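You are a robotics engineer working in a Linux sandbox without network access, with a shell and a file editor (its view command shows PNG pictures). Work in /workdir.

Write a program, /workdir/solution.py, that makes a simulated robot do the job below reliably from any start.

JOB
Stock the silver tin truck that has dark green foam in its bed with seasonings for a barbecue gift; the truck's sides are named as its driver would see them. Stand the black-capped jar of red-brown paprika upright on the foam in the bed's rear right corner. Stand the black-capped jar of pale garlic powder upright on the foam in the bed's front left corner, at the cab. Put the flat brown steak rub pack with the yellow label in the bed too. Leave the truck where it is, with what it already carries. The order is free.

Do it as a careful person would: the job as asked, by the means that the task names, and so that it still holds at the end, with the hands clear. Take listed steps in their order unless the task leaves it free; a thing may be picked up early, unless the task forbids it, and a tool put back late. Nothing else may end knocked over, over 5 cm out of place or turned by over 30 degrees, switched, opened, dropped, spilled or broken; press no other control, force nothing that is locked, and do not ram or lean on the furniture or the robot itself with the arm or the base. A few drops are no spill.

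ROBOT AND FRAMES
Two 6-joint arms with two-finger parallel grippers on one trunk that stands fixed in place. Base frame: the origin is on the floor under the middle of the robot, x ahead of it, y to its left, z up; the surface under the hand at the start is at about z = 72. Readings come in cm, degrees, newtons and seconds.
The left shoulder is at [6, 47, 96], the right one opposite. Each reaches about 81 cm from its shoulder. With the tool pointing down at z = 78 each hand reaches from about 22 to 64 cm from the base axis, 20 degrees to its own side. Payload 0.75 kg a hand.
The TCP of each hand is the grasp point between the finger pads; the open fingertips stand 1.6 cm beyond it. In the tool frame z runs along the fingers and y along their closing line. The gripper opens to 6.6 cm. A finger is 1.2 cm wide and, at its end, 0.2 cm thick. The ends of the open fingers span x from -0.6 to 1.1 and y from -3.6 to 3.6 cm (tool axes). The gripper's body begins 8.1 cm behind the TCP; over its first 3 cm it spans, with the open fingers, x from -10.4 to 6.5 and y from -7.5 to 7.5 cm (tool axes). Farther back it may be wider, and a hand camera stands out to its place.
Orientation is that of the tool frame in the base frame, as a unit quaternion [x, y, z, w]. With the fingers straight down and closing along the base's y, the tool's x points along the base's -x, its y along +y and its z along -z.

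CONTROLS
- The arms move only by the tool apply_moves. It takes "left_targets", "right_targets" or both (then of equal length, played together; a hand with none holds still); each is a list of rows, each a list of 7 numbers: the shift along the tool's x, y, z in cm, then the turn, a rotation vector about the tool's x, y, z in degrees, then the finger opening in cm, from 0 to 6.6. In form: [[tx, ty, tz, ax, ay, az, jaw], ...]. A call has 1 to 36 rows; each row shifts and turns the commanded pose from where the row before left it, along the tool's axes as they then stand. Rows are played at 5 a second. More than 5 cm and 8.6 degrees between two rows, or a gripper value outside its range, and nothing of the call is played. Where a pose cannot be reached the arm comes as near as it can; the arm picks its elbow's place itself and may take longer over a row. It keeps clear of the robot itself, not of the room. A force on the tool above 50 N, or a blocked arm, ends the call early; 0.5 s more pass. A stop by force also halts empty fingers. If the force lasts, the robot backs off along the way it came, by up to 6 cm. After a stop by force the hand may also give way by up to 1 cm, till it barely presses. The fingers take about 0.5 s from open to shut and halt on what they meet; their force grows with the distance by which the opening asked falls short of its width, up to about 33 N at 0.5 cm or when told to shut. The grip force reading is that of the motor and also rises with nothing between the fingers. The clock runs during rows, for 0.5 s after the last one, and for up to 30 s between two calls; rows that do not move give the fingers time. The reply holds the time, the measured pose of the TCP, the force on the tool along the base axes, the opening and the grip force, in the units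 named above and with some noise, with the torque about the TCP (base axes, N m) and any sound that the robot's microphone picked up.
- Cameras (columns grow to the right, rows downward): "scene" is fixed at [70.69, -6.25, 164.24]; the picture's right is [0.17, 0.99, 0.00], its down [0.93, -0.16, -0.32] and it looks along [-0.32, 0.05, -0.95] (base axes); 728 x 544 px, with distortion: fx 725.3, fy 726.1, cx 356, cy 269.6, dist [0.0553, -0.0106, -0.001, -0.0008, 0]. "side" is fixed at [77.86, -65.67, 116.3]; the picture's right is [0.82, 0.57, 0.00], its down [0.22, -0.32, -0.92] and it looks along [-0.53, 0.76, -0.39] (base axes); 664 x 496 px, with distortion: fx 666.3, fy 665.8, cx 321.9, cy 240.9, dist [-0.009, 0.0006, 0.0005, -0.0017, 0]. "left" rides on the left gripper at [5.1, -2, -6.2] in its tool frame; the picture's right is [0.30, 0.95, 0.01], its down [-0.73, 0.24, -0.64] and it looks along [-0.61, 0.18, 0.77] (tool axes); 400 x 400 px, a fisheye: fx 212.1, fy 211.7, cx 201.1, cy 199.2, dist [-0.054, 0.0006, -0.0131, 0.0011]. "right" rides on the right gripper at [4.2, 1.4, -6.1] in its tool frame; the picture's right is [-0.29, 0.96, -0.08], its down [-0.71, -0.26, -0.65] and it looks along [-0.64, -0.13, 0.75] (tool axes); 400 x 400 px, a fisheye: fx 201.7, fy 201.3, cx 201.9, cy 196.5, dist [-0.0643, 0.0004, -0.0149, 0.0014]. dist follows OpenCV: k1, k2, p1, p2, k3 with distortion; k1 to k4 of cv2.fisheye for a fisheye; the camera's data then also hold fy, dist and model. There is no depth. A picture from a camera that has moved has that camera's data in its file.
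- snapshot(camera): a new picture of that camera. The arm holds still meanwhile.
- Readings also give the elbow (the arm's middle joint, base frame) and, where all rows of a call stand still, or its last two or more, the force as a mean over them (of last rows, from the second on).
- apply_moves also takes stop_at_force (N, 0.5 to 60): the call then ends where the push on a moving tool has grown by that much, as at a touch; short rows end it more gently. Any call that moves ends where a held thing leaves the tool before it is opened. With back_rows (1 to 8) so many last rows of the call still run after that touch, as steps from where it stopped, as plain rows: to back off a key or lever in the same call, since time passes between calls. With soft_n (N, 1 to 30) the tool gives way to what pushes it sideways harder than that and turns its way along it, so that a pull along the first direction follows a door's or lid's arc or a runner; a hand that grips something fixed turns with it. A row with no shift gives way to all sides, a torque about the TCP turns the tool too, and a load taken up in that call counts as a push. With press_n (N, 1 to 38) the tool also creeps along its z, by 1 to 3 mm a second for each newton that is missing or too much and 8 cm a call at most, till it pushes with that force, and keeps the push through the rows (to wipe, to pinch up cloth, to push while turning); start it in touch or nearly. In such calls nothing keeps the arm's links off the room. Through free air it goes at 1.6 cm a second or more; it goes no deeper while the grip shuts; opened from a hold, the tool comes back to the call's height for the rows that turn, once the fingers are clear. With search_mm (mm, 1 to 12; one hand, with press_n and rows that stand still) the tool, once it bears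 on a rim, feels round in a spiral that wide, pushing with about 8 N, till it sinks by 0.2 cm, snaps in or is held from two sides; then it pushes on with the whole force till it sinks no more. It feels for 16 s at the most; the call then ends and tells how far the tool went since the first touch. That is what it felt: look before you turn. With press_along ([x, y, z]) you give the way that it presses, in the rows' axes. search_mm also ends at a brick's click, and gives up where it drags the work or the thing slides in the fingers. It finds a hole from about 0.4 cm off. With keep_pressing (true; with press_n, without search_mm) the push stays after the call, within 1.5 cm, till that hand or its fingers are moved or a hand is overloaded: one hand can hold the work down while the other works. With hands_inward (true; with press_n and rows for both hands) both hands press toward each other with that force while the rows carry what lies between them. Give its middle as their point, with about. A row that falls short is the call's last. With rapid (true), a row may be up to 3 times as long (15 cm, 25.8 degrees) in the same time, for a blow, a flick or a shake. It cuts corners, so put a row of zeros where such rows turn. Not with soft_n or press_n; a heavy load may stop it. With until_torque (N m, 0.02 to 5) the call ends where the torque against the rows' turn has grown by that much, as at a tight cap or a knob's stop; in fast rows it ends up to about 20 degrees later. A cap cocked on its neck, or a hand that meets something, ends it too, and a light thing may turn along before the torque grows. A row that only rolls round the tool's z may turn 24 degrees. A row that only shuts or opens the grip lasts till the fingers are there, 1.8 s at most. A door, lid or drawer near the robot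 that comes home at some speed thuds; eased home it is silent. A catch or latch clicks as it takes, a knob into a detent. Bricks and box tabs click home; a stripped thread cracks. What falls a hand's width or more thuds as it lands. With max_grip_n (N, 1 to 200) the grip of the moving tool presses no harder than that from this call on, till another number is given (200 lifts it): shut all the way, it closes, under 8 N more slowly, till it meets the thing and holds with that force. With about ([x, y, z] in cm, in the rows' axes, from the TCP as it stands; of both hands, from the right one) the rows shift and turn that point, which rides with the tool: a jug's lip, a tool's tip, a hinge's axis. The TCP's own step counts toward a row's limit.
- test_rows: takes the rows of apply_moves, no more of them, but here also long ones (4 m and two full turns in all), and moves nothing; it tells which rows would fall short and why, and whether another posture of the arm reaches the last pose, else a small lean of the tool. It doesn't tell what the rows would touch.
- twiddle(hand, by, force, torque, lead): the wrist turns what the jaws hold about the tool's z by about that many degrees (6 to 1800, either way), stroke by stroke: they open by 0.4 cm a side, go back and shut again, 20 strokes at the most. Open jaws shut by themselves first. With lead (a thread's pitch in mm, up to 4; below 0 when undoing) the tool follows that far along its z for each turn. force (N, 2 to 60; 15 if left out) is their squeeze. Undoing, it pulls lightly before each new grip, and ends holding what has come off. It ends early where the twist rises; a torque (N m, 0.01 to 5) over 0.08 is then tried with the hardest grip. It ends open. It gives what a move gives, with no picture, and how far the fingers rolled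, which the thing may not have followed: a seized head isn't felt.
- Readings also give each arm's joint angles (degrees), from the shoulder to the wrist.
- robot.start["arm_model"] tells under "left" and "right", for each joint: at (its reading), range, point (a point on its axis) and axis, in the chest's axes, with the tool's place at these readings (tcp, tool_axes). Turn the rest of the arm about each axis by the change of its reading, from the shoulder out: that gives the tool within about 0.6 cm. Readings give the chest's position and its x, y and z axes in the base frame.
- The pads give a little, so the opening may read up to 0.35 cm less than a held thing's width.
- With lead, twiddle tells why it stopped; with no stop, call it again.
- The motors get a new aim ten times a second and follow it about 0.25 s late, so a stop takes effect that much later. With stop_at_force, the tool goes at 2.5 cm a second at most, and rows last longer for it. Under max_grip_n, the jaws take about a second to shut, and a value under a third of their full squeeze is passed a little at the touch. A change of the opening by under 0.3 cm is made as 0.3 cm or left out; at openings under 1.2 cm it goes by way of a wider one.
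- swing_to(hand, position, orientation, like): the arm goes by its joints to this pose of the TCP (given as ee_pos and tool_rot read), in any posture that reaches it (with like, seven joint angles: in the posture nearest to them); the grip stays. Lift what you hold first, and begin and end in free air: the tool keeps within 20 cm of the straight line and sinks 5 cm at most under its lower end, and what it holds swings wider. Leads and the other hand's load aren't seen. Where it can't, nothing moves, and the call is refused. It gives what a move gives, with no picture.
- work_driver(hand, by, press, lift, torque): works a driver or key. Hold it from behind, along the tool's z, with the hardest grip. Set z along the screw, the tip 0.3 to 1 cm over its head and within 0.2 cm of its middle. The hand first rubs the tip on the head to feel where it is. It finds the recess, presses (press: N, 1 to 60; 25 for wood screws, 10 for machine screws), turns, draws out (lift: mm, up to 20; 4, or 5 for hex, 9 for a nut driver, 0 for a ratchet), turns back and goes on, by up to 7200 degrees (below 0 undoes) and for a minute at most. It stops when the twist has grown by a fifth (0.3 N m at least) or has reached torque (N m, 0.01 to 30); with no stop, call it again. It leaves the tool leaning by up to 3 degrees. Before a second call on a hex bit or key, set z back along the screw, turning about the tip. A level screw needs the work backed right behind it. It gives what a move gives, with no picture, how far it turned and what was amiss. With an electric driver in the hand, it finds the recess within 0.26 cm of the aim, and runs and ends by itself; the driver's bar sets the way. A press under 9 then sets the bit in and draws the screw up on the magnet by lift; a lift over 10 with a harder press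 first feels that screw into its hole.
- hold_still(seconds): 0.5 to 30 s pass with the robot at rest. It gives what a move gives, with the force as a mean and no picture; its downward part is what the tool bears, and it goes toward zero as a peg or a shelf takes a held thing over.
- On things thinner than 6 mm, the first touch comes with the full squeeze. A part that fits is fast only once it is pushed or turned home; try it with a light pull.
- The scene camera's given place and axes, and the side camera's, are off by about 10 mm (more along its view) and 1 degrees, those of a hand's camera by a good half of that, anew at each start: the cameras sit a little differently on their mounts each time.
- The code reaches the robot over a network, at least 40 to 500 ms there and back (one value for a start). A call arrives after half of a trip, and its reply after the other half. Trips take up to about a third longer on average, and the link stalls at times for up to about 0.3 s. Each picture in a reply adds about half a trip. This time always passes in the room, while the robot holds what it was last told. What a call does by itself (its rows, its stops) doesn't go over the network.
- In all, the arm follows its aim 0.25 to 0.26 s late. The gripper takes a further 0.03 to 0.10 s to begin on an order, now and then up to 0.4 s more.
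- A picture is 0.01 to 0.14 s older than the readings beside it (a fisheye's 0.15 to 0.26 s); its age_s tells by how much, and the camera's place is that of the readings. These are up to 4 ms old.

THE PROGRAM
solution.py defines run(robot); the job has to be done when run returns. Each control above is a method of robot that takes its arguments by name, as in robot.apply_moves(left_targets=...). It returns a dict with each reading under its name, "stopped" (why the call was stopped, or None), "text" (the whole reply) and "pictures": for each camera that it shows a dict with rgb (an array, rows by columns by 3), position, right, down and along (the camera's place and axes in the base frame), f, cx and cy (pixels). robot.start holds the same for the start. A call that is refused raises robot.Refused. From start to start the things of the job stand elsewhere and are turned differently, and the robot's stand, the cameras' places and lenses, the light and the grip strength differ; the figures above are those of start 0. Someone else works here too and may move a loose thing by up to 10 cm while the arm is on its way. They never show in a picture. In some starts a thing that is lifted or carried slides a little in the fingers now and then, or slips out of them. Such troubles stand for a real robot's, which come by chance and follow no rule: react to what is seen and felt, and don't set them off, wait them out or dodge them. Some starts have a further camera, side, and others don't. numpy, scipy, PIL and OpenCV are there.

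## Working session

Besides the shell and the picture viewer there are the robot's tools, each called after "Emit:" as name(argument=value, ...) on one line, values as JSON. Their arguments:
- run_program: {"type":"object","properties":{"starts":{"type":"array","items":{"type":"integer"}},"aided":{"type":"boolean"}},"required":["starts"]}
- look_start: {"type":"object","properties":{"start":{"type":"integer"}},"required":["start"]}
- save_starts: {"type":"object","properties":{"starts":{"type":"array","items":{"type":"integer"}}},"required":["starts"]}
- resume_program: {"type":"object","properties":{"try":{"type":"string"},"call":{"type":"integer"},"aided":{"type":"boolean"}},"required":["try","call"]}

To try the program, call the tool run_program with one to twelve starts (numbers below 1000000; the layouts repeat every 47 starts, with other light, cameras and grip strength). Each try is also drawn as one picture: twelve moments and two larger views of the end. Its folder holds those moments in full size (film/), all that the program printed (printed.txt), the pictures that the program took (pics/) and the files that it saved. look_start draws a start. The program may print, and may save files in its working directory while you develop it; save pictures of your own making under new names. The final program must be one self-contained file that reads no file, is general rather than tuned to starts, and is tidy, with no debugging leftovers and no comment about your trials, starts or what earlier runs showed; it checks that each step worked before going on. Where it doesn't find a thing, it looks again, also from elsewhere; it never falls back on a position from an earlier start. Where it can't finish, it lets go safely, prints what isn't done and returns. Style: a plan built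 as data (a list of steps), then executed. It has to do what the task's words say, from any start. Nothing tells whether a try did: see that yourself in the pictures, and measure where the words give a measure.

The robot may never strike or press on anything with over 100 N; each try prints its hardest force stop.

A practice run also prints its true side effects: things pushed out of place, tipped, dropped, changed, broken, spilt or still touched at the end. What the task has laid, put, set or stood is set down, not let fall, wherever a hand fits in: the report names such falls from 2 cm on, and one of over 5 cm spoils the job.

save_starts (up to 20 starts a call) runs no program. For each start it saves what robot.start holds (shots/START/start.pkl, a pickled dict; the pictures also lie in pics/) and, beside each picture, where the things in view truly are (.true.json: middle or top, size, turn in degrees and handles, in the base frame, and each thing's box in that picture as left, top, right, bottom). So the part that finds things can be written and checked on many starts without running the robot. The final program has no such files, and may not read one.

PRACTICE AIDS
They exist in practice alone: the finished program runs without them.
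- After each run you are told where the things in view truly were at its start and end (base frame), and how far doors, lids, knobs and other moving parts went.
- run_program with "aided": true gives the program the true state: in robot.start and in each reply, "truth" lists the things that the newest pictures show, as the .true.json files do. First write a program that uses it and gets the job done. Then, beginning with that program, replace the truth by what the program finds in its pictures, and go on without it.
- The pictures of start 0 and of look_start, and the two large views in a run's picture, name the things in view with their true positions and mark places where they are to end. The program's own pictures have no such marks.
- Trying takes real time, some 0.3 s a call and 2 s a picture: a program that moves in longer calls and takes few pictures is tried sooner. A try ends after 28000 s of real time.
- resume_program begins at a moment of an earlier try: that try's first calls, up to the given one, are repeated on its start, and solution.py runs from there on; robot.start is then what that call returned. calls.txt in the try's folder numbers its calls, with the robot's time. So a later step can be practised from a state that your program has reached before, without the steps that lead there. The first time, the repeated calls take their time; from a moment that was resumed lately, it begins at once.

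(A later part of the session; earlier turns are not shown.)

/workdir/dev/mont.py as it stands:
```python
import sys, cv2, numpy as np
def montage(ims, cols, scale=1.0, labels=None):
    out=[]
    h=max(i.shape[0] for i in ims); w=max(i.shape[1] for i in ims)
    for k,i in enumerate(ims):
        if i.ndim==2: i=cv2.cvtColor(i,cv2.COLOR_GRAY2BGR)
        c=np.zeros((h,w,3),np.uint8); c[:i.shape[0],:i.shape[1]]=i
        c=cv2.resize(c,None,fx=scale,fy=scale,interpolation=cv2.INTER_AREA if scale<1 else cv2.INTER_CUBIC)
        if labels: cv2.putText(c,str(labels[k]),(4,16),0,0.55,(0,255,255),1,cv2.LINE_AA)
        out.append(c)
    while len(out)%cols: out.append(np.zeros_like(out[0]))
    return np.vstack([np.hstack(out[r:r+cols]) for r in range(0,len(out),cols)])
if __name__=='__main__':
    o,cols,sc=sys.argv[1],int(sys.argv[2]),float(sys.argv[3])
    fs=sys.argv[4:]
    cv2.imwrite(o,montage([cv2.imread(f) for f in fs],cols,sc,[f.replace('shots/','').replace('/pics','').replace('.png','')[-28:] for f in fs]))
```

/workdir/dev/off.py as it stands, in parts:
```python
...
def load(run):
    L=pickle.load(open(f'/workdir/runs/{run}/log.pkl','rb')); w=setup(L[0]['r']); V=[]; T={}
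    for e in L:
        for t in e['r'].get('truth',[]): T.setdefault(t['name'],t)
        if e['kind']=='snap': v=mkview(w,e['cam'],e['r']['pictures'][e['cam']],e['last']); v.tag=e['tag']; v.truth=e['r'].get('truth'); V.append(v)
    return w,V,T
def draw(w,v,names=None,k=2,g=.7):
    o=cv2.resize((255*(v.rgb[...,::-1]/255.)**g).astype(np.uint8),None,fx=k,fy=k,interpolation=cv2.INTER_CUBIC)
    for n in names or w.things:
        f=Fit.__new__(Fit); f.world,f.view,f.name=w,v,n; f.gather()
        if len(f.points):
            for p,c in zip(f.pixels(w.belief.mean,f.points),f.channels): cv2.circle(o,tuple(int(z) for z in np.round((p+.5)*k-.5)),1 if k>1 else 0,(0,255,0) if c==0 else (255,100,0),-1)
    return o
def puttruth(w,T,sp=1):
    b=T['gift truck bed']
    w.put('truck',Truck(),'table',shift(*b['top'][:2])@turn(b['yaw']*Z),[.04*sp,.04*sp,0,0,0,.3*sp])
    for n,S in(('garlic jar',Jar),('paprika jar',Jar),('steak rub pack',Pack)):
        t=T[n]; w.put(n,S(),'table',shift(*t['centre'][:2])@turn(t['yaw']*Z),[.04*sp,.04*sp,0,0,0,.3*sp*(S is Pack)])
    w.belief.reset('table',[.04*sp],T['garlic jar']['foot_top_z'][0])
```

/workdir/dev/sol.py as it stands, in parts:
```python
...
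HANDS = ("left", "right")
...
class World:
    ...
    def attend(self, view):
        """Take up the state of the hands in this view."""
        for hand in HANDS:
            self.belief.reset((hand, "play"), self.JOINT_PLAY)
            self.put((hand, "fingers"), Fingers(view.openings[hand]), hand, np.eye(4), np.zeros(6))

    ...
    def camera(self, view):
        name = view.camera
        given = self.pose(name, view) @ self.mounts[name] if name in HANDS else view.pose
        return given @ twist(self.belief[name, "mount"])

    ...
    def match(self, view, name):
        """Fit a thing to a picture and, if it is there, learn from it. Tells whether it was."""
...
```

```bash
cd /workdir && cat dev/x2.py dev/x1.py dev/rec.py dev/off.py dev/ba.py dev/build.py dev/tab.py; ls runs/008_start3; cat runs/008_start3/printed.txt | head -20
```

```text
def run(robot):
    R=Recorder(robot); g=Rig(R); D=[]
    try:
        for h,sg,d in(('left',1,66),('right',-1,56)):
            ch=g.chains[h]; g.move(h,tool_pose(ch.shoulder+d*level(-sg*22)+(0,0,-4),-sg*22,30)); q=g.joints[h]+DROOP
            for j,(st,n) in enumerate(((.1,8),(.3,12),(.2,9),(.15,5),(.15,6),(.15,5))):
                for s in [1]*n+[-1]*n+[1]*n+[-n,n,-n]:
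                    q2=q+np.eye(6)[j]*s*st
                    r=R.apply_moves(**{h+'_targets':rows_between(ch.forward(q),ch.forward(q2),6.6)+[[0]*6+[6.6]]}); q=q2; g.read(r)
                    D.append((h,j,q,np.array(r[h+'_joint angles'])[ch.used],g.joints[h],r[h+'_ee_pos'],r[h+'_contact_force']))
    finally: R.save(); pickle.dump(D,open('d.pkl','wb'))
def run(robot):
    R=Recorder(robot); g=Rig(R); rng=np.random.default_rng(0)
    def within(h,T):
        for _ in range(40):
            q=g.chains[h].posture(T)
            if q is not None and q[2]>25: return T
            T=shift(*unit(g.chains[h].shoulder-apply(T,-20*Z))*(1,1,0))@T
        return T
    def viewp(h,pt,hd,tilt,d):
        T=tool_pose(pt,hd,tilt); ray=apply(tool_pose((0,0,0),hd,tilt+16),Z)
        return within(h,shift(*(pt-d*ray-(T@g.mounts[h])[:3,3]))@T)
    def park(h): sg=1 if h=='left' else -1; g.move(h,tool_pose((31,44*sg,103),-50*sg,12))
    try:
        for h in HANDS: park(h)
        R.tag='clear'
        for c in g.fixed_cameras+list(HANDS): g.snapshot(c)
        b=R.T['gift truck bed']; pt=apply(shift(*b['top'])@turn(b['yaw']*Z),(2,0,1))
        for h in HANDS:
            R.tag='truck'; rad=bearing(pt-g.chains[h].shoulder)
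            for dh,tilt,d in((0,20,27),(-40,35,21),(0,42,21),(45,35,20),(10,10,21)):
                g.move(h,viewp(h,pt,rad+dh*(1 if h=='left' else -1),tilt,d)); g.snapshot(h); R.pr(h,g.joints[h])
            for n in(['garlic jar'] if h=='left' else ['paprika jar','steak rub pack']):
                if n not in R.T: continue
                R.tag=n; c=np.array(R.T[n]['centre']); rad=bearing(c-g.chains[h].shoulder)
                for dh,tilt,d in((45,30,21),(-45,25,19),(-45,15,15)):
                    try: g.move(h,viewp(h,c,rad+dh,tilt,d)); g.snapshot(h); R.pr(h,n,g.joints[h])
                    except Setback as e: R.pr(e)
            T=within(h,tool_pose(pt+(0,0,16),bearing(pt-g.chains[h].shoulder),30)); T=shift(*-3*T[:3,2]*(1,1,0))@T
            for d in((0,0,0),(0,0,-4),(1.5,0,0),(0,.3,0)):
                T=shift(*d)@T; E=[]
                for k in range(3): g.move(h,T,1.5); E.append(g.tool(h)[:3,3]-T[:3,3])
                R.pr('settle',*E)
            g.move(h,shift(z=8)@T); park(h)
    finally: R.save()


import pickle
class Recorder:
    def __init__(s,robot): s.r=robot; s.start=robot.start; s.Refused=robot.Refused; s.LOG=[dict(kind='start',r=robot.start)]; s.last=robot.start; s.tag=''; s.T={}; s.tr(robot.start); s.out=open('out.txt','w')
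    def pr(s,*a): print(*a,file=s.out,flush=True)
    def tr(s,r):
        s.truth=r.get('truth',[])
        for t in s.truth: s.T[t['name']]=t
    def apply_moves(s,**k):
        r=s.last=s.r.apply_moves(**k); s.tr(r); s.LOG.append(dict(kind='go',r=r,k=k)); return r
    def snapshot(s,camera):
        r=s.r.snapshot(camera=camera); s.tr(r); s.LOG.append(dict(kind='snap',r=r,cam=camera,tag=s.tag,last=s.last)); return r
    def save(s): pickle.dump(s.LOG,open('log.pkl','wb'))
np.set_printoptions(suppress=True,linewidth=200,precision=2)
import sys,pickle,time; sys.path.insert(0,'/workdir/dev')
from sol import *
from mont import montage
from tab import truth
np.set_printoptions(suppress=True,linewidth=200,precision=2)
def setup(r0):
    chest=shift(0,0,96)
    chains={h:Chain(r0['arm_model'][h],chest) for h in HANDS}
    mounts={h:relative(pose_of(r0[h+'_ee_pos'],Rotation.from_quat(r0[h+'_tool_rot']).as_matrix()),camera_pose(r0['pictures'][h])) for h in HANDS}
    return World(chains,mounts,['scene','side'])
def mkview(w,cam,pic,last):
    J={h:np.array(last[h+'_joint angles'])[w.chains[h].used] for h in HANDS}
    if cam in HANDS: J[cam]=w.chains[cam].inverse(camera_pose(pic)@np.linalg.inv(w.mounts[cam]),J[cam])
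    return View(cam,pic,J,{h:last[h+'_opening'] for h in HANDS})
def load(run):
    L=pickle.load(open(f'/workdir/runs/{run}/log.pkl','rb')); w=setup(L[0]['r']); V=[]; T={}
    for e in L:
        for t in e['r'].get('truth',[]): T.setdefault(t['name'],t)
        if e['kind']=='snap': v=mkview(w,e['cam'],e['r']['pictures'][e['cam']],e['last']); v.tag=e['tag']; v.truth=e['r'].get('truth'); V.append(v)
    return w,V,T
def draw(w,v,names=None,k=2,g=.7):
    o=cv2.resize((255*(v.rgb[...,::-1]/255.)**g).astype(np.uint8),None,fx=k,fy=k,interpolation=cv2.INTER_CUBIC)
    for n in names or w.things:
        f=Fit.__new__(Fit); f.world,f.view,f.name=w,v,n; f.gather()
        if len(f.points):
            for p,c in zip(f.pixels(w.belief.mean,f.points),f.channels): cv2.circle(o,tuple(int(z) for z in np.round((p+.5)*k-.5)),1 if k>1 else 0,(0,255,0) if c==0 else (255,100,0),-1)
    return o
def puttruth(w,T,sp=1):
    b=T['gift truck bed']
    w.put('truck',Truck(),'table',shift(*b['top'][:2])@turn(b['yaw']*Z),[.04*sp,.04*sp,0,0,0,.3*sp])
    for n,S in(('garlic jar',Jar),('paprika jar',Jar),('steak rub pack',Pack)):
        t=T[n]; w.put(n,S(),'table',shift(*t['centre'][:2])@turn(t['yaw']*Z),[.04*sp,.04*sp,0,0,0,.3*sp*(S is Pack)])
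    w.belief.reset('table',[.04*sp],T['garlic jar']['foot_top_z'][0])
from off import *
import os
SH=[Truck,Jar,Pack,Fingers]
if os.path.exists('shape.pkl'):
    for S,P in zip(SH,pickle.load(open('shape.pkl','rb'))): S.P.update({k:v for k,v in P.items() if k in S.P})
FIX={'tz4','iy'}
PN=[(S,k) for S in SH for k in S.P if not(S is Fingers and k in('tz','iy'))]
RUNS=[]; World.JOINT_PLAY=np.array(World.JOINT_PLAY)*float(sys.argv[2])
def names(v): return ([(v.camera,'fingers')] if v.camera in HANDS and v.openings[v.camera]>6 and v.i%4==0 else [])+['truck','garlic jar','paprika jar','steak rub pack']
for run in('004_start3','004_start5','004_start8'):
    w,V,T=load(run); puttruth(w,T); w.attend(V[0]); m0,c0=w.belief.mean.copy(),w.belief.cov.copy()
    V.sort(key=lambda v:{'clear':0,'truck':1}.get(v.tag,2))
    for i,v in enumerate(V): v.i=i
    if os.path.exists(run+'.st'): 
      w.belief.mean,PL=pickle.load(open(run+'.st','rb'))
      for v,p in zip(V,PL): v.play=p
    else:
      for v in V:
        w.attend(v); o=[]
        for n in names(v): t=time.time(); ok=w.match(v,n); o.append(f"{str(n)[:6]} {'+' if ok else '-'}{w.last.quality:.2f}/{w.last.surprise:.1f}/{time.time()-t:.1f}" if w.last.quality else '')
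        v.play=w.belief[v.camera,'play'] if v.camera in HANDS else None
        if run[-1]=='3' and v.i<16: print(v.camera[0],v.tag[:5],*o)
    RUNS.append((run,w,V,T,m0,c0))
for it in range(int(sys.argv[1])):
    n=len(PN); HS=np.eye(n)/.15**2; bS=np.zeros(n); back=[]; R={}
    for run,w,V,T,m0,c0 in RUNS:
        b=w.belief; N=len(m0); H=np.zeros((N+n,N+n)); g=np.zeros(N+n); pv=1/np.maximum(np.diag(c0),1e-10)
        for v in V:
            w.attend(v); Hv=np.zeros_like(H); gv=np.zeros_like(g)
            if v.camera in HANDS: b.mean[b.slots[v.camera,'play']]=v.play
            for nm in names(v):
                f=Fit.__new__(Fit); f.world,f.view,f.name=w,v,nm; f.gather()
                if f.shown<.3: continue
                f.index=np.concatenate([b.slots[k] for k in dict.fromkeys(w.unknowns(v.camera)+w.unknowns(nm))]); f.index=f.index[pv[f.index]<1e9]; f.modes=np.eye(N); z=np.zeros(N)
                u,nr=f.outline(z); rc=3 if it==0 else 2; off,st=v.find_edges(u,nr,f.channels,rc); J=np.zeros((len(u),N+n)); J[:,:N]=np.einsum('ni,nik->nk',nr,f.rates(z))
                sh=w.things[nm].shape; M=relative(w.camera(v),w.placement(nm,v))
                for j,(S,k) in enumerate(PN):
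                    if isinstance(sh,S):
                        S.P[k]+=1e-6; P=np.vstack([e.points for e in sh.edges(f.eye)]); S.P[k]-=1e-6
                        if len(P)==len(f.seen): J[:,N+j]=((v.project(apply(M,P[f.seen]))-u)*nr).sum(1)/1e-6
                W=f.trust*st/(1+(off/(.5*rc))**2)**2; Hv+=(J.T*W)@J; gv+=(J.T*W)@off
                R.setdefault(type(sh).__name__,[]).append(np.c_[f.points,off,st,f.owner[f.seen],np.full(len(u),np.linalg.norm(f.eye))])
            if v.camera in HANDS:
                p=b.slots[v.camera,'play']; gv[p]-=pv[p]*v.play; Ai=np.linalg.inv(Hv[np.ix_(p,p)]+np.diag(pv[p])); Hp=Hv[p].copy(); Hp[:,p]=0; v.back=(Ai,gv[p].copy(),Hp); b.mean[p]=0; K=Hv[:,p]@Ai; gv-=K@gv[p]; Hv-=K@Hv[p]; Hv[p]=0; Hv[:,p]=0; gv[p]=0
            H+=Hv; g+=gv
        H[:N,:N]+=np.diag(pv); g[:N]+=pv*(m0-b.mean); A=np.linalg.inv(H[:N,:N])
        HS+=H[N:,N:]-H[N:,:N]@A@H[:N,N:]; bS+=g[N:]-H[N:,:N]@A@g[:N]; back.append((A,g[:N],H[:N,N:]))
    d=np.linalg.solve(HS,bS)
    for (S,k),x in zip(PN,d): S.P[k]+=x
    for (run,w,V,*_),(A,g,C) in zip(RUNS,back):
        dx=A@(g-C@d); w.belief.mean=w.belief.mean+dx; w.belief.cov=A
        for v in V:
            if v.camera in HANDS: v.play=v.play+v.back[0]@(v.back[1]-v.back[2]@np.r_[dx,d])
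    print(it,abs(d).max().round(3),{k:round(float((np.vstack(r)[:,4]*(abs(np.vstack(r)[:,3])<.7)).mean()),2) for k,r in R.items()},flush=True)
for S in SH: print({k:round(float(v),2) for k,v in S.P.items()})
pickle.dump([S.P for S in SH],open('shape.pkl','wb')); pickle.dump(R,open('res.pkl','wb'))
for run,w,V,T,*_ in RUNS:
    pickle.dump((w.belief.mean,[v.play for v in V]),open(run+'.st','wb')); b=w.belief
    print(run,'table',b['table'],T['garlic jar']['foot_top_z'][0],'foam',w.pose('truck')[2,3].round(2),T['gift truck bed']['top'][2],T['gift truck bed']['size'],b['truck','size'].round(3)*100,b['truck','pose'])
    for n in('garlic jar','paprika jar','steak rub pack'): print('  ',n,b[n,'pose'][[0,1,5]],w.scale(n)*100,T[n]['size'])
    for h in HANDS: print('  ',h,b[h,'joints'],b[h,'mount'],'play',np.std([v.play for v in V if v.camera==h and v.tag=='truck'],0))
import glob,sys
src=''.join(open(f).read() for f in sorted(glob.glob('/workdir/src/*.py')))
open('/workdir/dev/sol.py','w').write(src)
if len(sys.argv)>1:
    open('/workdir/solution.py','w').write(src+''.join(open('/workdir/dev/'+f).read() for f in sys.argv[1:] if f!='final'))
import json,glob,pickle,os,sys
import numpy as np
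def truth(s):
    T={}
    for f in sorted(glob.glob(f'/workdir/shots/{s}/pics/*.true.json')):
        for t in json.load(open(f))['things']:
            k=(t['name'],tuple(t.get('centre',t.get('top'))))
            T[k]=t
    D={}
    for (n,_),t in T.items(): D.setdefault(n,[]).append(t)
    return D
if __name__=='__main__':
  for s in sorted(int(x) for x in os.listdir('shots')):
    D=truth(s); d=pickle.load(open(f'shots/{s}/start.pkl','rb'))
    def g(n):
        if n not in D: return '-'
        t=D[n][0]; return f"{t.get('centre',t.get('top'))} {t['size']} y{t['yaw']:.0f} t{t.get('tilt','')}".replace(', ',',')
    print(s,'side' in d['pictures'],'T',g('tin gift truck'),'P',g('paprika jar'),'G',g('garlic jar'),'S',g('steak rub pack'))
calls.txt
d.pkl
film
film.png
log.pkl
out.txt
pics
printed.txt
solution.py
```

```bash
cd /workdir && cat > dev/k5.py <<'E'
import pickle,numpy as np
np.set_printoptions(suppress=True,linewidth=250,precision=2)
D=pickle.load(open('runs/008_start3/d.pkl','rb'))
for h in('left','right'):
  for j in range(6):
    d=[x for x in D if x[0]==h and x[1]==j]
    c=np.array([x[2] for x in d]); r=np.array([x[3] for x in d]); k=np.array([x[4] for x in d])
    print(h,j); print(' c',' '.join(f'{v:5.2f}' for v in c[:,j]-c[0,j])); print(' r',' '.join(f'{v:5.2f}' for v in r[:,j]-c[0,j])); print(' k',' '.join(f'{v:5.2f}' for v in k[:,j]-c[0,j])); print(' others range',np.ptp(k,axis=0))
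E
python3 dev/k5.py
```

```text
left 0
 c  0.00  0.10  0.20  0.30  0.40  0.50  0.60  0.70  0.60  0.50  0.40  0.30  0.20  0.10  0.00 -0.10  0.00  0.10  0.20  0.30  0.40  0.50  0.60  0.70 -0.10  0.70 -0.10
 r  0.01  0.01  0.01  0.21  0.31  0.41  0.41  0.51  0.51  0.51  0.41  0.41  0.41  0.31  0.21  0.01  0.01  0.01  0.01  0.11  0.31  0.31  0.31  0.51  0.01  0.41  0.01
 k -0.05 -0.05  0.05  0.18  0.29  0.42  0.40  0.49  0.50  0.48  0.43  0.38  0.38  0.32  0.14 -0.04 -0.04 -0.04 -0.05  0.11  0.26  0.23  0.23  0.46 -0.02  0.44 -0.03
 others range [0.55 0.55 1.   0.52 0.85 0.72]
left 1
 c  0.00  0.30  0.60  0.90  1.20  1.50  1.80  2.10  2.40  2.70  3.00  3.30  3.00  2.70  2.40  2.10  1.80  1.50  1.20  0.90  0.60  0.30  0.00 -0.30  0.00  0.30  0.60  0.90  1.20  1.50  1.80  2.10  2.40  2.70  3.00  3.30 -0.30  3.30 -0.30
 r  1.30  1.90  1.90  2.30  2.40  2.60  2.80  3.10  3.60  4.30  4.40  4.60  4.80  4.80  4.80  4.80  4.80  4.80  4.80  4.80  4.30  4.30  3.70  3.20  3.20  3.20  3.20  3.20  3.20  3.20  3.20  3.30  3.80  4.00  4.50  4.50  3.30  4.50  3.10
 k  1.33  1.93  1.81  2.38  2.39  2.56  2.86  3.15  3.57  4.28  4.28  4.61  4.71  4.73  4.82  4.73  4.88  4.84  4.77  4.73  4.34  4.19  3.68  3.24  3.18  3.16  3.12  3.16  3.14  3.21  3.16  3.27  3.73  3.99  4.55  4.46  3.24  4.44  3.07
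 others range [0.18 3.55 1.3  0.57 1.45 0.72]
left 2
 c  0.00  0.20  0.40  0.60  0.80  1.00  1.20  1.40  1.60  1.40  1.20  1.00  0.80  0.60  0.40  0.20  0.00 -0.20  0.00  0.20  0.40  0.60  0.80  1.00  1.20  1.40  1.60 -0.20  1.60 -0.20
 r  0.04  0.04  0.04  0.04  0.24  0.24  1.04  1.04  1.04  1.04  0.84  0.14 -0.36 -0.36 -0.26 -0.26 -0.36 -0.86 -0.46  0.04  0.14  0.24  0.24  0.54  0.94  1.54  1.54 -0.56  0.84 -0.56
 k  0.03  0.03 -0.02  0.07  0.25  0.25  1.08  0.92  1.09  1.26  0.92  0.12 -0.20 -0.40 -0.26 -0.33 -0.35 -0.81 -0.40  0.12  0.11  0.30  0.26  0.46  1.06  1.46  1.46 -0.36  0.67 -0.45
 others range [0.14 0.22 2.27 0.43 0.94 0.37]
left 3
 c  0.00  0.15  0.30  0.45  0.60  0.45  0.30  0.15 -0.00 -0.15 -0.00  0.15  0.30  0.45  0.60 -0.15  0.60 -0.15
 r -0.13 -0.13 -0.13  0.27  0.27  0.27  0.37  0.37 -0.23 -0.23 -0.23 -0.23  0.27  0.27  0.27 -0.23  0.27 -0.23
 k -0.13 -0.13 -0.13  0.27  0.20  0.34  0.34  0.31 -0.33 -0.33 -0.33 -0.32  0.28  0.16  0.16 -0.37  0.25 -0.27
 others range [0.04 0.13 0.44 0.71 0.87 0.23]
left 4
 c  0.00  0.15  0.30  0.45  0.60  0.75  0.60  0.45  0.30  0.15  0.00 -0.15  0.00  0.15  0.30  0.45  0.60  0.75 -0.15  0.75 -0.15
 r  0.46  0.36  0.16 -0.04 -0.14 -0.14 -0.14 -0.14 -0.14 -0.04 -0.04 -0.24 -0.24 -0.14 -0.14 -0.14  0.66  0.66  0.06  0.86  0.56
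 k  0.47  0.39  0.03  0.12 -0.09 -0.09 -0.09  0.08  0.08  0.20  0.20 -0.21 -0.21 -0.08 -0.08 -0.06  0.64  0.66  0.04  0.72  0.61
 others range [0.05 0.23 0.85 0.31 0.93 0.29]
left 5
 c  0.00  0.15  0.30  0.45  0.60  0.45  0.30  0.15 -0.00 -0.15 -0.00  0.15  0.30  0.45  0.60 -0.15  0.60 -0.15
 r -0.49  0.11  0.11  0.11  0.11  0.11  0.11  0.11  0.11 -0.29 -0.29 -0.29  0.31  0.31  0.31 -0.09  0.21 -0.09
 k -0.49 -0.01  0.00 -0.01 -0.03 -0.03 -0.03 -0.03 -0.03 -0.34 -0.34 -0.34  0.24  0.20  0.24 -0.12  0.06 -0.02
 others range [0.08 0.19 0.94 0.4  1.17 0.73]
right 0
 c  0.00  0.10  0.20  0.30  0.40  0.50  0.60  0.70  0.60  0.50  0.40  0.30  0.20  0.10  0.00 -0.10  0.00  0.10  0.20  0.30  0.40  0.50  0.60  0.70 -0.10  0.70 -0.10
 r -0.10 -0.10 -0.10  0.00  0.00  0.20  0.30  0.50  0.50  0.50  0.50  0.40  0.30  0.20  0.10  0.00  0.00  0.00  0.00  0.20  0.30  0.40  0.40  0.60  0.00  0.40 -0.10
 k -0.10 -0.10 -0.10 -0.02 -0.02  0.23  0.35  0.55  0.55  0.54  0.52  0.35  0.32  0.26  0.08 -0.01 -0.01 -0.01  0.04  0.19  0.32  0.41  0.41  0.57  0.03  0.39 -0.06
 others range [0.67 0.3  0.45 0.63 0.45 1.05]
right 1
 c  0.00  0.30  0.60  0.90  1.20  1.50  1.80  2.10  2.40  2.70  3.00  3.30  3.00  2.70  2.40  2.10  1.80  1.50  1.20  0.90  0.60  0.30  0.00 -0.30  0.00  0.30  0.60  0.90  1.20  1.50  1.80  2.10  2.40  2.70  3.00  3.30 -0.30  3.30 -0.30
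 r  0.92  1.12  1.42  1.72  2.02  2.32  2.52  3.12  3.42  3.72  4.02  4.12  4.22  4.22  4.22  4.22  4.22  4.22  4.22  4.12  4.02  3.82  3.52  3.02  3.02  3.02  3.02  3.02  3.02  3.02  3.02  3.02  3.32  3.52  3.92  4.32  3.02  4.32  3.42
 k  1.00  1.17  1.43  1.82  2.16  2.44  2.59  3.14  3.46  3.88  4.10  4.21  4.22  4.23  4.26  4.26  4.24  4.23  4.23  4.16  4.08  3.92  3.56  3.11  3.11  3.10  3.11  3.11  3.12  3.09  3.09  3.10  3.39  3.59  3.98  4.37  3.06  4.41  3.50
 others range [0.37 3.41 0.69 1.02 1.11 1.43]
right 2
 c  0.00  0.20  0.40  0.60  0.80  1.00  1.20  1.40  1.60  1.40  1.20  1.00  0.80  0.60  0.40  0.20  0.00 -0.20  0.00  0.20  0.40  0.60  0.80  1.00  1.20  1.40  1.60 -0.20  1.60 -0.20
 r -0.86 -0.86 -0.26 -0.16  0.34  0.54  0.64  1.04  1.04  1.04  1.04  0.84  0.84  0.74  0.74  0.34 -0.16 -0.16 -0.16 -0.16  0.04  0.04  0.34  0.64  0.64  1.04  1.04 -0.06  0.74 -0.66
 k -0.91 -0.94 -0.38 -0.25  0.27  0.37  0.59  0.91  0.94  0.94  0.94  0.79  0.73  0.55  0.58  0.20 -0.31 -0.25 -0.28 -0.26 -0.14 -0.12  0.22  0.49  0.53  0.93  0.96 -0.22  0.53 -0.79
 others range [0.38 0.65 1.9  0.99 0.87 1.39]
right 3
 c  0.00  0.15  0.30  0.45  0.60  0.45  0.30  0.15  0.00 -0.15  0.00  0.15  0.30  0.45  0.60 -0.15  0.60 -0.15
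 r -0.74 -0.74 -0.74 -0.04 -0.04 -0.04 -0.04 -0.54 -0.54 -0.54 -0.54 -0.54 -0.54 -0.34 -0.34 -0.34  0.16 -0.24
 k -0.87 -0.84 -0.84  0.00  0.00  0.00  0.00 -0.53 -0.53 -0.56 -0.56 -0.56 -0.56 -0.54 -0.28 -0.20 -0.01 -0.20
 others range [0.1  0.06 0.27 0.88 0.53 1.02]
right 4
 c  0.00  0.15  0.30  0.45  0.60  0.75  0.60  0.45  0.30  0.15  0.00 -0.15  0.00  0.15  0.30  0.45  0.60  0.75 -0.15  0.75 -0.15
 r -0.29 -0.09 -0.09 -0.09 -0.09  0.71  0.71  0.41  0.41  0.41  0.41  0.11  0.11  0.11  0.11  0.31  0.31  0.31  0.21  0.21  0.01
 k -0.22 -0.12 -0.12 -0.12 -0.12  0.91  0.91  0.33  0.33  0.33  0.33  0.08  0.08  0.26  0.26  0.32  0.32  0.32  0.22  0.27 -0.03
 others range [0.09 0.1  0.23 0.34 1.13 0.49]
right 5
 c  0.00  0.15  0.30  0.45  0.60  0.45  0.30  0.15 -0.00 -0.15 -0.00  0.15  0.30  0.45  0.60 -0.15  0.60 -0.15
 r  0.06  0.16  0.16  0.16  0.56  0.56  0.56  0.66  0.46  0.46  0.36  0.36  0.16  0.16  0.36  0.06  0.96  0.96
 k  0.12 -0.06 -0.06 -0.06  0.61  0.61  0.61  0.77  0.58  0.58  0.24  0.24  0.17  0.17  0.31  0.22  1.05  0.98
 others range [0.07 0.06 0.13 0.66 0.23 1.11]
```

```bash
cd /workdir/dev && rm -f *.st shape.pkl calib.pkl && sed -i "s/for run in('004_start3','004_start5','004_start8'):/for run in ['007_start%d'%s for s in (0,49,6,56,12,16,32)]:/; s/if run\[-1\]=='3' and v.i<16: print/if run[-2:]=='t0': print/" ba.py && python3 build.py && time OMP_NUM_THREADS=1 python3 ba.py 6 1 2>&1 | cut -c1-330
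```

```text
s clear truck +0.73/2.0/0.4 garlic +0.67/2.0/0.1 paprik +0.80/2.3/0.1 steak  +0.63/1.1/0.0
s clear truck +0.77/1.5/0.1 garlic +0.81/3.0/0.1 paprik +0.73/4.1/0.1 steak  +0.49/2.0/0.0
l clear truck +0.53/2.2/0.1 garlic +0.81/1.5/0.0  steak  -0.34/1.5/0.0
r clear truck +0.62/2.9/0.1  paprik -0.98/8.4/0.0 
l truck ('left +0.63/3.8/0.0 truck -0.25/2.0/0.1  paprik -0.92/8.2/0.0 
l truck truck -0.32/6.0/0.1   
l truck truck -0.26/1.2/0.1  paprik -0.78/7.2/0.0 
l truck truck -0.28/1.9/0.1   
l truck ('left -0.41/0.1/0.0 truck -0.28/2.0/0.1  paprik -0.89/8.4/0.0 
r truck truck +0.65/4.3/0.1 garlic +0.66/3.9/0.0  
r truck    
r truck truck +0.68/1.7/0.1 garlic +0.66/4.3/0.0  
r truck ('righ -0.49/4.6/0.0 truck +0.81/3.8/0.1   
r truck truck +0.67/2.1/0.1 garlic +0.95/0.6/0.0  
l garli truck -0.38/3.5/0.0 garlic -0.29/7.2/0.0  
l garli truck +0.49/5.3/0.1 garlic +0.77/3.6/0.0 paprik -0.14/0.6/0.0 
l garli ('left +0.59/0.3/0.0 truck +0.46/2.2/0.1 garlic -0.39/2.9/0.0 paprik -0.26/2.3/0.0 
r papri truck +0.66/1.1/0.1  paprik +0.65/5.8/0.0 
r papri   paprik +0.73/2.4/0.0 
r papri   paprik +0.65/0.8/0.0 
r steak ('righ -0.23/1.1/0.0 truck +0.67/1.5/0.1 garlic +0.78/2.3/0.0  steak  +0.49/2.7/0.0
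r steak truck +0.62/1.8/0.1   steak  +0.70/2.0/0.0
r steak truck +0.57/1.1/0.1   steak  +0.50/2.7/0.0
0 0.268 {'Truck': 0.53, 'Jar': 0.53, 'Pack': 0.45, 'Fingers': 0.31}
1 0.191 {'Truck': 0.59, 'Jar': 0.62, 'Pack': 0.55, 'Fingers': 0.42}
2 0.126 {'Truck': 0.57, 'Jar': 0.63, 'Pack': 0.58, 'Fingers': 0.46}
3 0.072 {'Truck': 0.56, 'Jar': 0.63, 'Pack': 0.59, 'Fingers': 0.49}
4 0.059 {'Truck': 0.56, 'Jar': 0.64, 'Pack': 0.59, 'Fingers': 0.51}
5 0.048 {'Truck': 0.58, 'Jar': 0.64, 'Pack': 0.59, 'Fingers': 0.52}
{'wy': 5.27, 'wz': 1.23, 'oy': 6.47, 'oz': 1.64, 'xr': -8.01, 'tz': 1.27, 'cx0': 8.05, 'cx1': 12.89, 'cy': 5.34, 'cz': 6.69, 'hx': 18.23, 'hy': 5.33, 'hz': 2.94, 's0': 0.57, 's1': 4.44, 'sy0': -2.1, 'sy1': -1.26, 'ox': 2.21, 'oyy': 2.47, 'orr': 1.18, 'fx': 5.86, 'fy': 2.72, 'fr': 2.09, 'bx': -8.18, 'by': 5.37, 'bz': -4.16, 'ex':
{'r': 1.9, 'cr': 1.95, 'h': 9.03, 'rho': -0.1, 'cz': 7.23, 'b0': 4.47, 'b1': 6.3, 'frho': 0.36}
{'w': 1.74, 't': 0.52, 'h': 7.8, 'rho': 0.1, 'fw': 1.75, 'ft': 0.17, 'fh': 8.48}
{'ix': -1.07, 'iy': 0.0, 'i0': -0.15, 'o0x': 0.91, 'o0y': 0.11, 'ox': 1.63, 'oy': 1.62, 'tz': 1.6}
007_start0 table [72.02] 72.0 foam 76.58 76.6 [15.6, 10.1] [0.4] [-0.01  0.04  0.    0.    0.   -0.37]
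   garlic jar [-0.05  0.    0.  ] [103.47 103.47  99.9 ] [4.0, 4.0, 8.9]
   paprika jar [-0.01 -0.07  0.  ] [95.72 95.72 92.9 ] [3.7, 3.7, 8.2]
   steak rub pack [ 0.01  0.04 -0.03] [ 96.87 100.    99.65] [3.6, 1.2, 8.7]
   left [-0.36 -1.09  1.17  0.52 -1.61  0.19] [-0.12 -0.49  0.36 -1.38 -0.03 -0.96] play [0.02 0.02 0.02 0.1  0.1  0.09]
   right [ 0.61 -0.26  0.37 -1.23 -1.   -0.49] [-0.16  0.21  0.46 -0.66  0.26 -0.08] play [0.02 0.02 0.01 0.03 0.06 0.08]
007_start49 table [70.52] 70.5 foam 74.95 74.9 [15.1, 9.8] [-2.6] [-0.   0.   0.   0.   0.  -0.3]
   garlic jar [-0.03  0.01  0.  ] [99.54 99.54 97.84] [3.9, 3.9, 8.7]
   paprika jar [-0.03  0.02  0.  ] [91.01 91.01 90.37] [3.6, 3.6, 8.0]
   steak rub pack [-0.04  0.01  0.  ] [101.45 100.    96.16] [3.7, 1.2, 8.4]
   left [-0.48 -0.21  0.16  1.82 -0.32  1.88] [-0.09  0.57 -0.92 -0.01 -0.84 -0.11] play [0.03 0.01 0.01 0.06 0.04 0.05]
   right [-0.19  0.25 -0.21  0.37  0.18  1.76] [-0.18  0.34 -0.92 -0.02  0.21  0.35] play [0.01 0.01 0.01 0.04 0.03 0.04]
007_start6 table [73.94] 73.9 foam 78.57 78.5 [15.8, 10.2] [1.8] [ 0.06 -0.03  0.    0.    0.   -0.43]
   garlic jar [0.06 0.03 0.  ] [104.21 104.21 102.81] [4.1, 4.1, 9.0]
   paprika jar [0.02 0.05 0.  ] [95.62 95.62 94.77] [3.8, 3.8, 8.4]
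   steak rub pack [0.05 0.   0.04] [102.63 100.    98.52] [3.8, 1.2, 8.6]
   left [-0.71 -0.81  1.36  3.71 -2.91  6.54] [-0.03  0.02 -0.02  0.04  0.39 -0.26] play [0.03 0.03 0.03 0.14 0.13 0.07]
   right [ 0.8   0.84 -1.04 -3.33  1.85  1.91] [ 0.55 -0.25  0.74  0.37 -0.05  0.17] play [0.01 0.01 0.01 0.04 0.06 0.04]
007_start56 table [72.01] 72.0 foam 76.56 76.6 [15.5, 10.0] [0.2] [ 0.02 -0.04  0.    0.    0.   -0.45]
   garlic jar [0.14 0.04 0.  ] [103.52 103.52  99.66] [4.0, 4.0, 8.9]
   paprika jar [-0.01  0.07  0.  ] [107.09 107.09 104.11] [4.1, 4.1, 9.2]
   steak rub pack [-0.02  0.01  0.11] [ 98.85 100.    98.73] [3.7, 1.2, 8.5]
   left [ 0.26  0.43 -0.46 -1.61  1.21 -2.19] [-0.76 -0.08 -0.65  0.55  0.46 -0.13] play [0.01 0.03 0.02 0.07 0.1  0.07]
   right [-0.04  1.42 -3.1  -0.24  8.93  9.15] [-0.22  0.29  0.9  -0.46 -0.1   0.5 ] play [0.01 0.01 0.01 0.07 0.08 0.08]
007_start12 table [72.91] 72.9 foam 77.52 77.5 [15.7, 10.1] [1.3] [-0.05  0.04  0.    0.    0.   -0.11]
   garlic jar [-0.05 -0.08  0.  ] [104.58 104.58 101.07] [4.1, 4.1, 9.0]
   paprika jar [0.01 0.05 0.  ] [106.34 106.34 104.62] [4.2, 4.2, 9.2]
   steak rub pack [-0.05 -0.02 -0.12] [101.25 100.   101.06] [3.8, 1.2, 8.9]
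   left [-1.68  0.54 -0.86  3.38  2.6  -3.01] [ 0.04 -0.02  0.37  0.09 -0.41  0.38] play [0.02 0.03 0.03 0.06 0.09 0.1 ]
   right [-0.22 -0.47 -0.01  1.15 -0.24  1.42] [-0.51  0.4  -0.39 -0.78 -0.45 -0.07] play [0.01 0.02 0.01 0.05 0.07 0.02]
007_start16 table [71.35] 71.3 foam 75.9 75.9 [15.5, 10.0] [-0.1] [-0.    0.03  0.    0.    0.   -0.13]
   garlic jar [ 0.04 -0.04  0.  ] [103.53 103.53  99.56] [4.0, 4.0, 8.9]
   paprika jar [-0.01 -0.01  0.  ] [97.57 97.57 96.62] [3.8, 3.8, 8.5]
   steak rub pack [-0.03 -0.05 -0.29] [104.11 100.   102.96] [3.8, 1.2, 9.0]
   left [-0.23  0.57 -0.88 -0.15  1.95 -4.2 ] [ 0.48  0.55  0.37  0.01 -0.3   0.14] play [0.02 0.01 0.01 0.07 0.06 0.05]
   right [-1.49  0.21 -0.56  3.43  1.5  -2.66] [-0.54  0.61  0.57 -0.09 -0.06  0.18] play [0.03 0.02 0.01 0.05 0.04 0.04]
007_start32 table [72.75] 72.7 foam 77.32 77.3 [15.6, 10.1] [0.4] [-0.01  0.02  0.    0.    0.   -0.16]
   garlic jar [0.04 0.01 0.  ] [102.44 102.44 100.79] [4.0, 4.0, 8.9]
   paprika jar [0.03 0.07 0.  ] [93.79 93.79 94.13] [3.8, 3.8, 8.3]
   steak rub pack [-0.01  0.08  0.26] [ 93.77 100.   104.56] [3.6, 1.2, 9.1]
   left [ 0.41 -0.58  1.34  0.58 -2.82  3.83] [ 0.04  0.17  0.8  -0.76  0.28 -0.29] play [0.04 0.02 0.02 0.07 0.13 0.12]
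   right [ 1.11  0.31 -0.23 -2.77 -0.46 -2.26] [ 0.68  0.18  0.05 -0.09 -0.03 -0.15] play [0.01 0.02 0.01 0.05 0.02 0.04]
real	1m12.789s
user	1m10.536s
sys	0m2.143s
```

```bash
cd /workdir/dev && cat > f4.py <<'E'
from off import *
for S,P in zip([Truck,Jar,Pack,Fingers],pickle.load(open('shape.pkl','rb'))): S.P.update(P)
for s in (0,49,6,56,12,16,32):
    run='007_start%d'%s
    w,V,T=load(run); puttruth(w,T,3); w.attend(V[0])
    V.sort(key=lambda v:0 if v.camera not in HANDS else {'clear':3,'truck':1}.get(v.tag,2))
    o=[]
    for v in V:
        w.attend(v); x=v.camera[0]
        for n in ['truck','garlic jar','paprika jar','steak rub pack']:
            ok=w.match(v,n)
            if w.last.quality: x+=f"{'' if ok else '!'}{n[0].upper()}{100*w.last.quality:.0f}"
        o.append(x)
    print(s,*o); print('   ',*[w.belief[h,k] for h in HANDS for k in('joints','mount')])
E
OMP_NUM_THREADS=1 python3 f4.py
```

```text
0 sT80G71P77S65 sT80G83P88S47 lT61P55 lT49 lT58!P32 l!T36 lT51 rT63!G44 rT61 rT54!G33 rT54!P45 r!T31!G66 l!G44 l!T27G63!P17 l!T29G55!P16 rT54!P47 rP46 r!P29 rG78!S2 rT43S58 rT42!S30 l!T16!G68 rT43P91
    [ 0.39 -1.27  1.82  0.11 -2.6  -1.22] [-0.02 -0.06  1.18 -0.    0.12  0.17] [ 0.75  0.24  0.33 -1.01 -0.86 -0.27] [ 0.73  1.03 -0.71 -0.02 -0.68 -0.81]
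49 sT76G84P81S59 sT56!G22!P17!S29 lT83G71P75S75 lT59P54!S35 lT62P71S76 lT66!G25!S4 lT75P93S61 rT62!G20!P14 rT62!S5 rT68!G23 rT47!G3!P12!S2 rT51!G14!P32 lT55G99S92 lT66G52P68 lT69G54P69 r!P36 r!P22 r!P28 r!T65G95!S49 rT42!G19!P25S50 rT54!G18!S37 lT76G81 rP80
    [-0.01  0.16 -0.25  1.84 -0.02  1.83] [ 0.19  0.63 -0.92  0.08 -0.21 -0.35] [-0.17  1.1  -1.02  0.9   0.87  2.16] [ 0.17  1.37 -2.63  1.41 -0.27 -0.18]
6 sT66G79P78S66 sT56G90P69S50 lT89G64P85S85 lT70S87 lT73P84 lT68G69 lT78P85 rT67!G11 rT53 rT69!G20 rT49 r!T35!P9 lT73G66 lT62G75P69 lT58G58P69 r!T36!P36!S11 rP54!S8 r!P34 rT45G52!P36S41 rP56!S37 rP65!S31 lT72G79 rP88
    [-0.56 -0.6   0.69  3.58 -2.55  6.57] [ 0.24 -0.23  0.14  0.01  0.18 -0.05] [ 0.8   1.17 -2.23 -3.39  3.43  2.38] [ 0.45  0.14 -0.63  1.42  0.23  0.29]
56 sT76G71P52S58 sT72G96P60S98 lT74S94 lT74P95 lT59P72 lT60!G35 lT82P84 rT66!P15 rT56!G94 rT75!G21 r!T26P53 r!T38!P11 lG90 lT54G97 lT50G90 r!T32G77!P29!S18 r!P34 r!P40 rG82!P30!S40 r!G11!P59S80 r!P39S42 lT66G93 rP80
    [ 0.46  0.58 -0.47 -1.72  1.23 -1.51] [-0.49  0.08 -0.84  0.43  0.27  0.29] [ 0.4  -1.12  0.34 -1.89  0.22  0.37] [ 0.58  0.29 -0.49  0.62 -0.13 -0.21]
12 sT75G61P70S71 sT74G82P87S54 lT75G58S71 lT73S99 lT70P94 lT73G84 lT84P93 rT72!G25!P14 rT58!G32 rT59!G27 rT58!P35 r!P39!S2 lT58G64 lT75G96P84 lT82G87P84 r!T31!P20!S55 r!P40 r!P31 rT53G76!P30!S4 rP64!S1 rP58!S2 lT67G77 r
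    [-1.82  0.39 -0.58  3.57  2.59 -2.92] [-0.13  0.02  0.3   0.09 -0.17  0.37] [-0.03 -0.92 -0.2   1.31  0.86  2.27] [ 0.51  0.51 -1.12  0.03 -1.62 -1.32]
16 sT73G81P92S74 sT91G99P80S99 lT69 lT54P60!S38 lT58S87 lT62 lT78S80 rT62!G19 rT64 rT53!G18 r!T38P50 r!T34!G70 lG76 lT72G83P65S56 lT61G62P70S58 rT50!P19!S0 rP55!S35 rP47!S5 r!T37!G84!P21!S0 rP93S45 rP51S40 lT65G83P73 r!P18!S3
    [ 0.24  0.53 -0.74 -0.12  2.01 -3.73] [0.59 0.58 0.34 0.02 0.21 0.29] [-1.86 -2.71  1.28  2.73  1.97 -1.67] [ 0.38 -0.11  0.2   1.45 -0.13 -0.17]
32 sT73G71P57S54 sT78G79P84S80 lT55!S5 l!T36P67 l!T44P73!S20 l!T35G46 lT46!S4 rT67 rT66G100 rT48 rT65 rT79 l!G31 lT42!G11P61!S8 l!T38!G8P57!S15 rT67P68 rP62 r!P42 rT66G74S77 rG81P82S69 rS52 l!T33G69!P52 rP79
    [-0.66  0.34 -0.21  2.85 -2.37 -2.08] [ 0.58  0.71 -0.55  0.95  1.45  0.88] [ 0.94  0.33 -0.35 -2.66 -0.33 -2.62] [0.64 0.19 0.1  0.25 0.21 0.08]
```

```bash
cd /workdir/dev && cat mont.py && cat > f5.py <<'E'
from off import *
for S,P in zip([Truck,Jar,Pack,Fingers],pickle.load(open('shape.pkl','rb'))): S.P.update(P)
ims=[]
for s,h in ((49,'right'),(0,'left')):
    run='007_start%d'%s
    w,V,T=load(run); puttruth(w,T,3); w.attend(V[0])
    for v in [v for v in V if v.camera==h and v.tag=='truck'][:3]:
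        w.attend(v); w.match(v,'truck'); print(w.last.quality,w.last.surprise); ims.append(cv2.resize(draw(w,v),(640,640),interpolation=cv2.INTER_AREA))
cv2.imwrite('../view/a.png',np.vstack([np.hstack(ims[:3]),np.hstack(ims[3:])]))
E
OMP_NUM_THREADS=1 python3 f5.py
```

```text
import sys, cv2, numpy as np
def montage(ims, cols, scale=1.0, labels=None):
    out=[]
    h=max(i.shape[0] for i in ims); w=max(i.shape[1] for i in ims)
    for k,i in enumerate(ims):
        if i.ndim==2: i=cv2.cvtColor(i,cv2.COLOR_GRAY2BGR)
        c=np.zeros((h,w,3),np.uint8); c[:i.shape[0],:i.shape[1]]=i
        c=cv2.resize(c,None,fx=scale,fy=scale,interpolation=cv2.INTER_AREA if scale<1 else cv2.INTER_CUBIC)
        if labels: cv2.putText(c,str(labels[k]),(4,16),0,0.55,(0,255,255),1,cv2.LINE_AA)
        out.append(c)
    while len(out)%cols: out.append(np.zeros_like(out[0]))
    return np.vstack([np.hstack(out[r:r+cols]) for r in range(0,len(out),cols)])
if __name__=='__main__':
    o,cols,sc=sys.argv[1],int(sys.argv[2]),float(sys.argv[3])
    fs=sys.argv[4:]
    cv2.imwrite(o,montage([cv2.imread(f) for f in fs],cols,sc,[f.replace('shots/','').replace('/pics','').replace('.png','')[-28:] for f in fs]))
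0.6811099068236819 3.379068424931657
0.5875361074110512 4.3124233829397784
0.610964598483033 2.443400532676785
0.628807509323449 1.21698438648862
0.4925182115520861 1.3772683559332062
0.5652528508300622 2.6240470291765847
```

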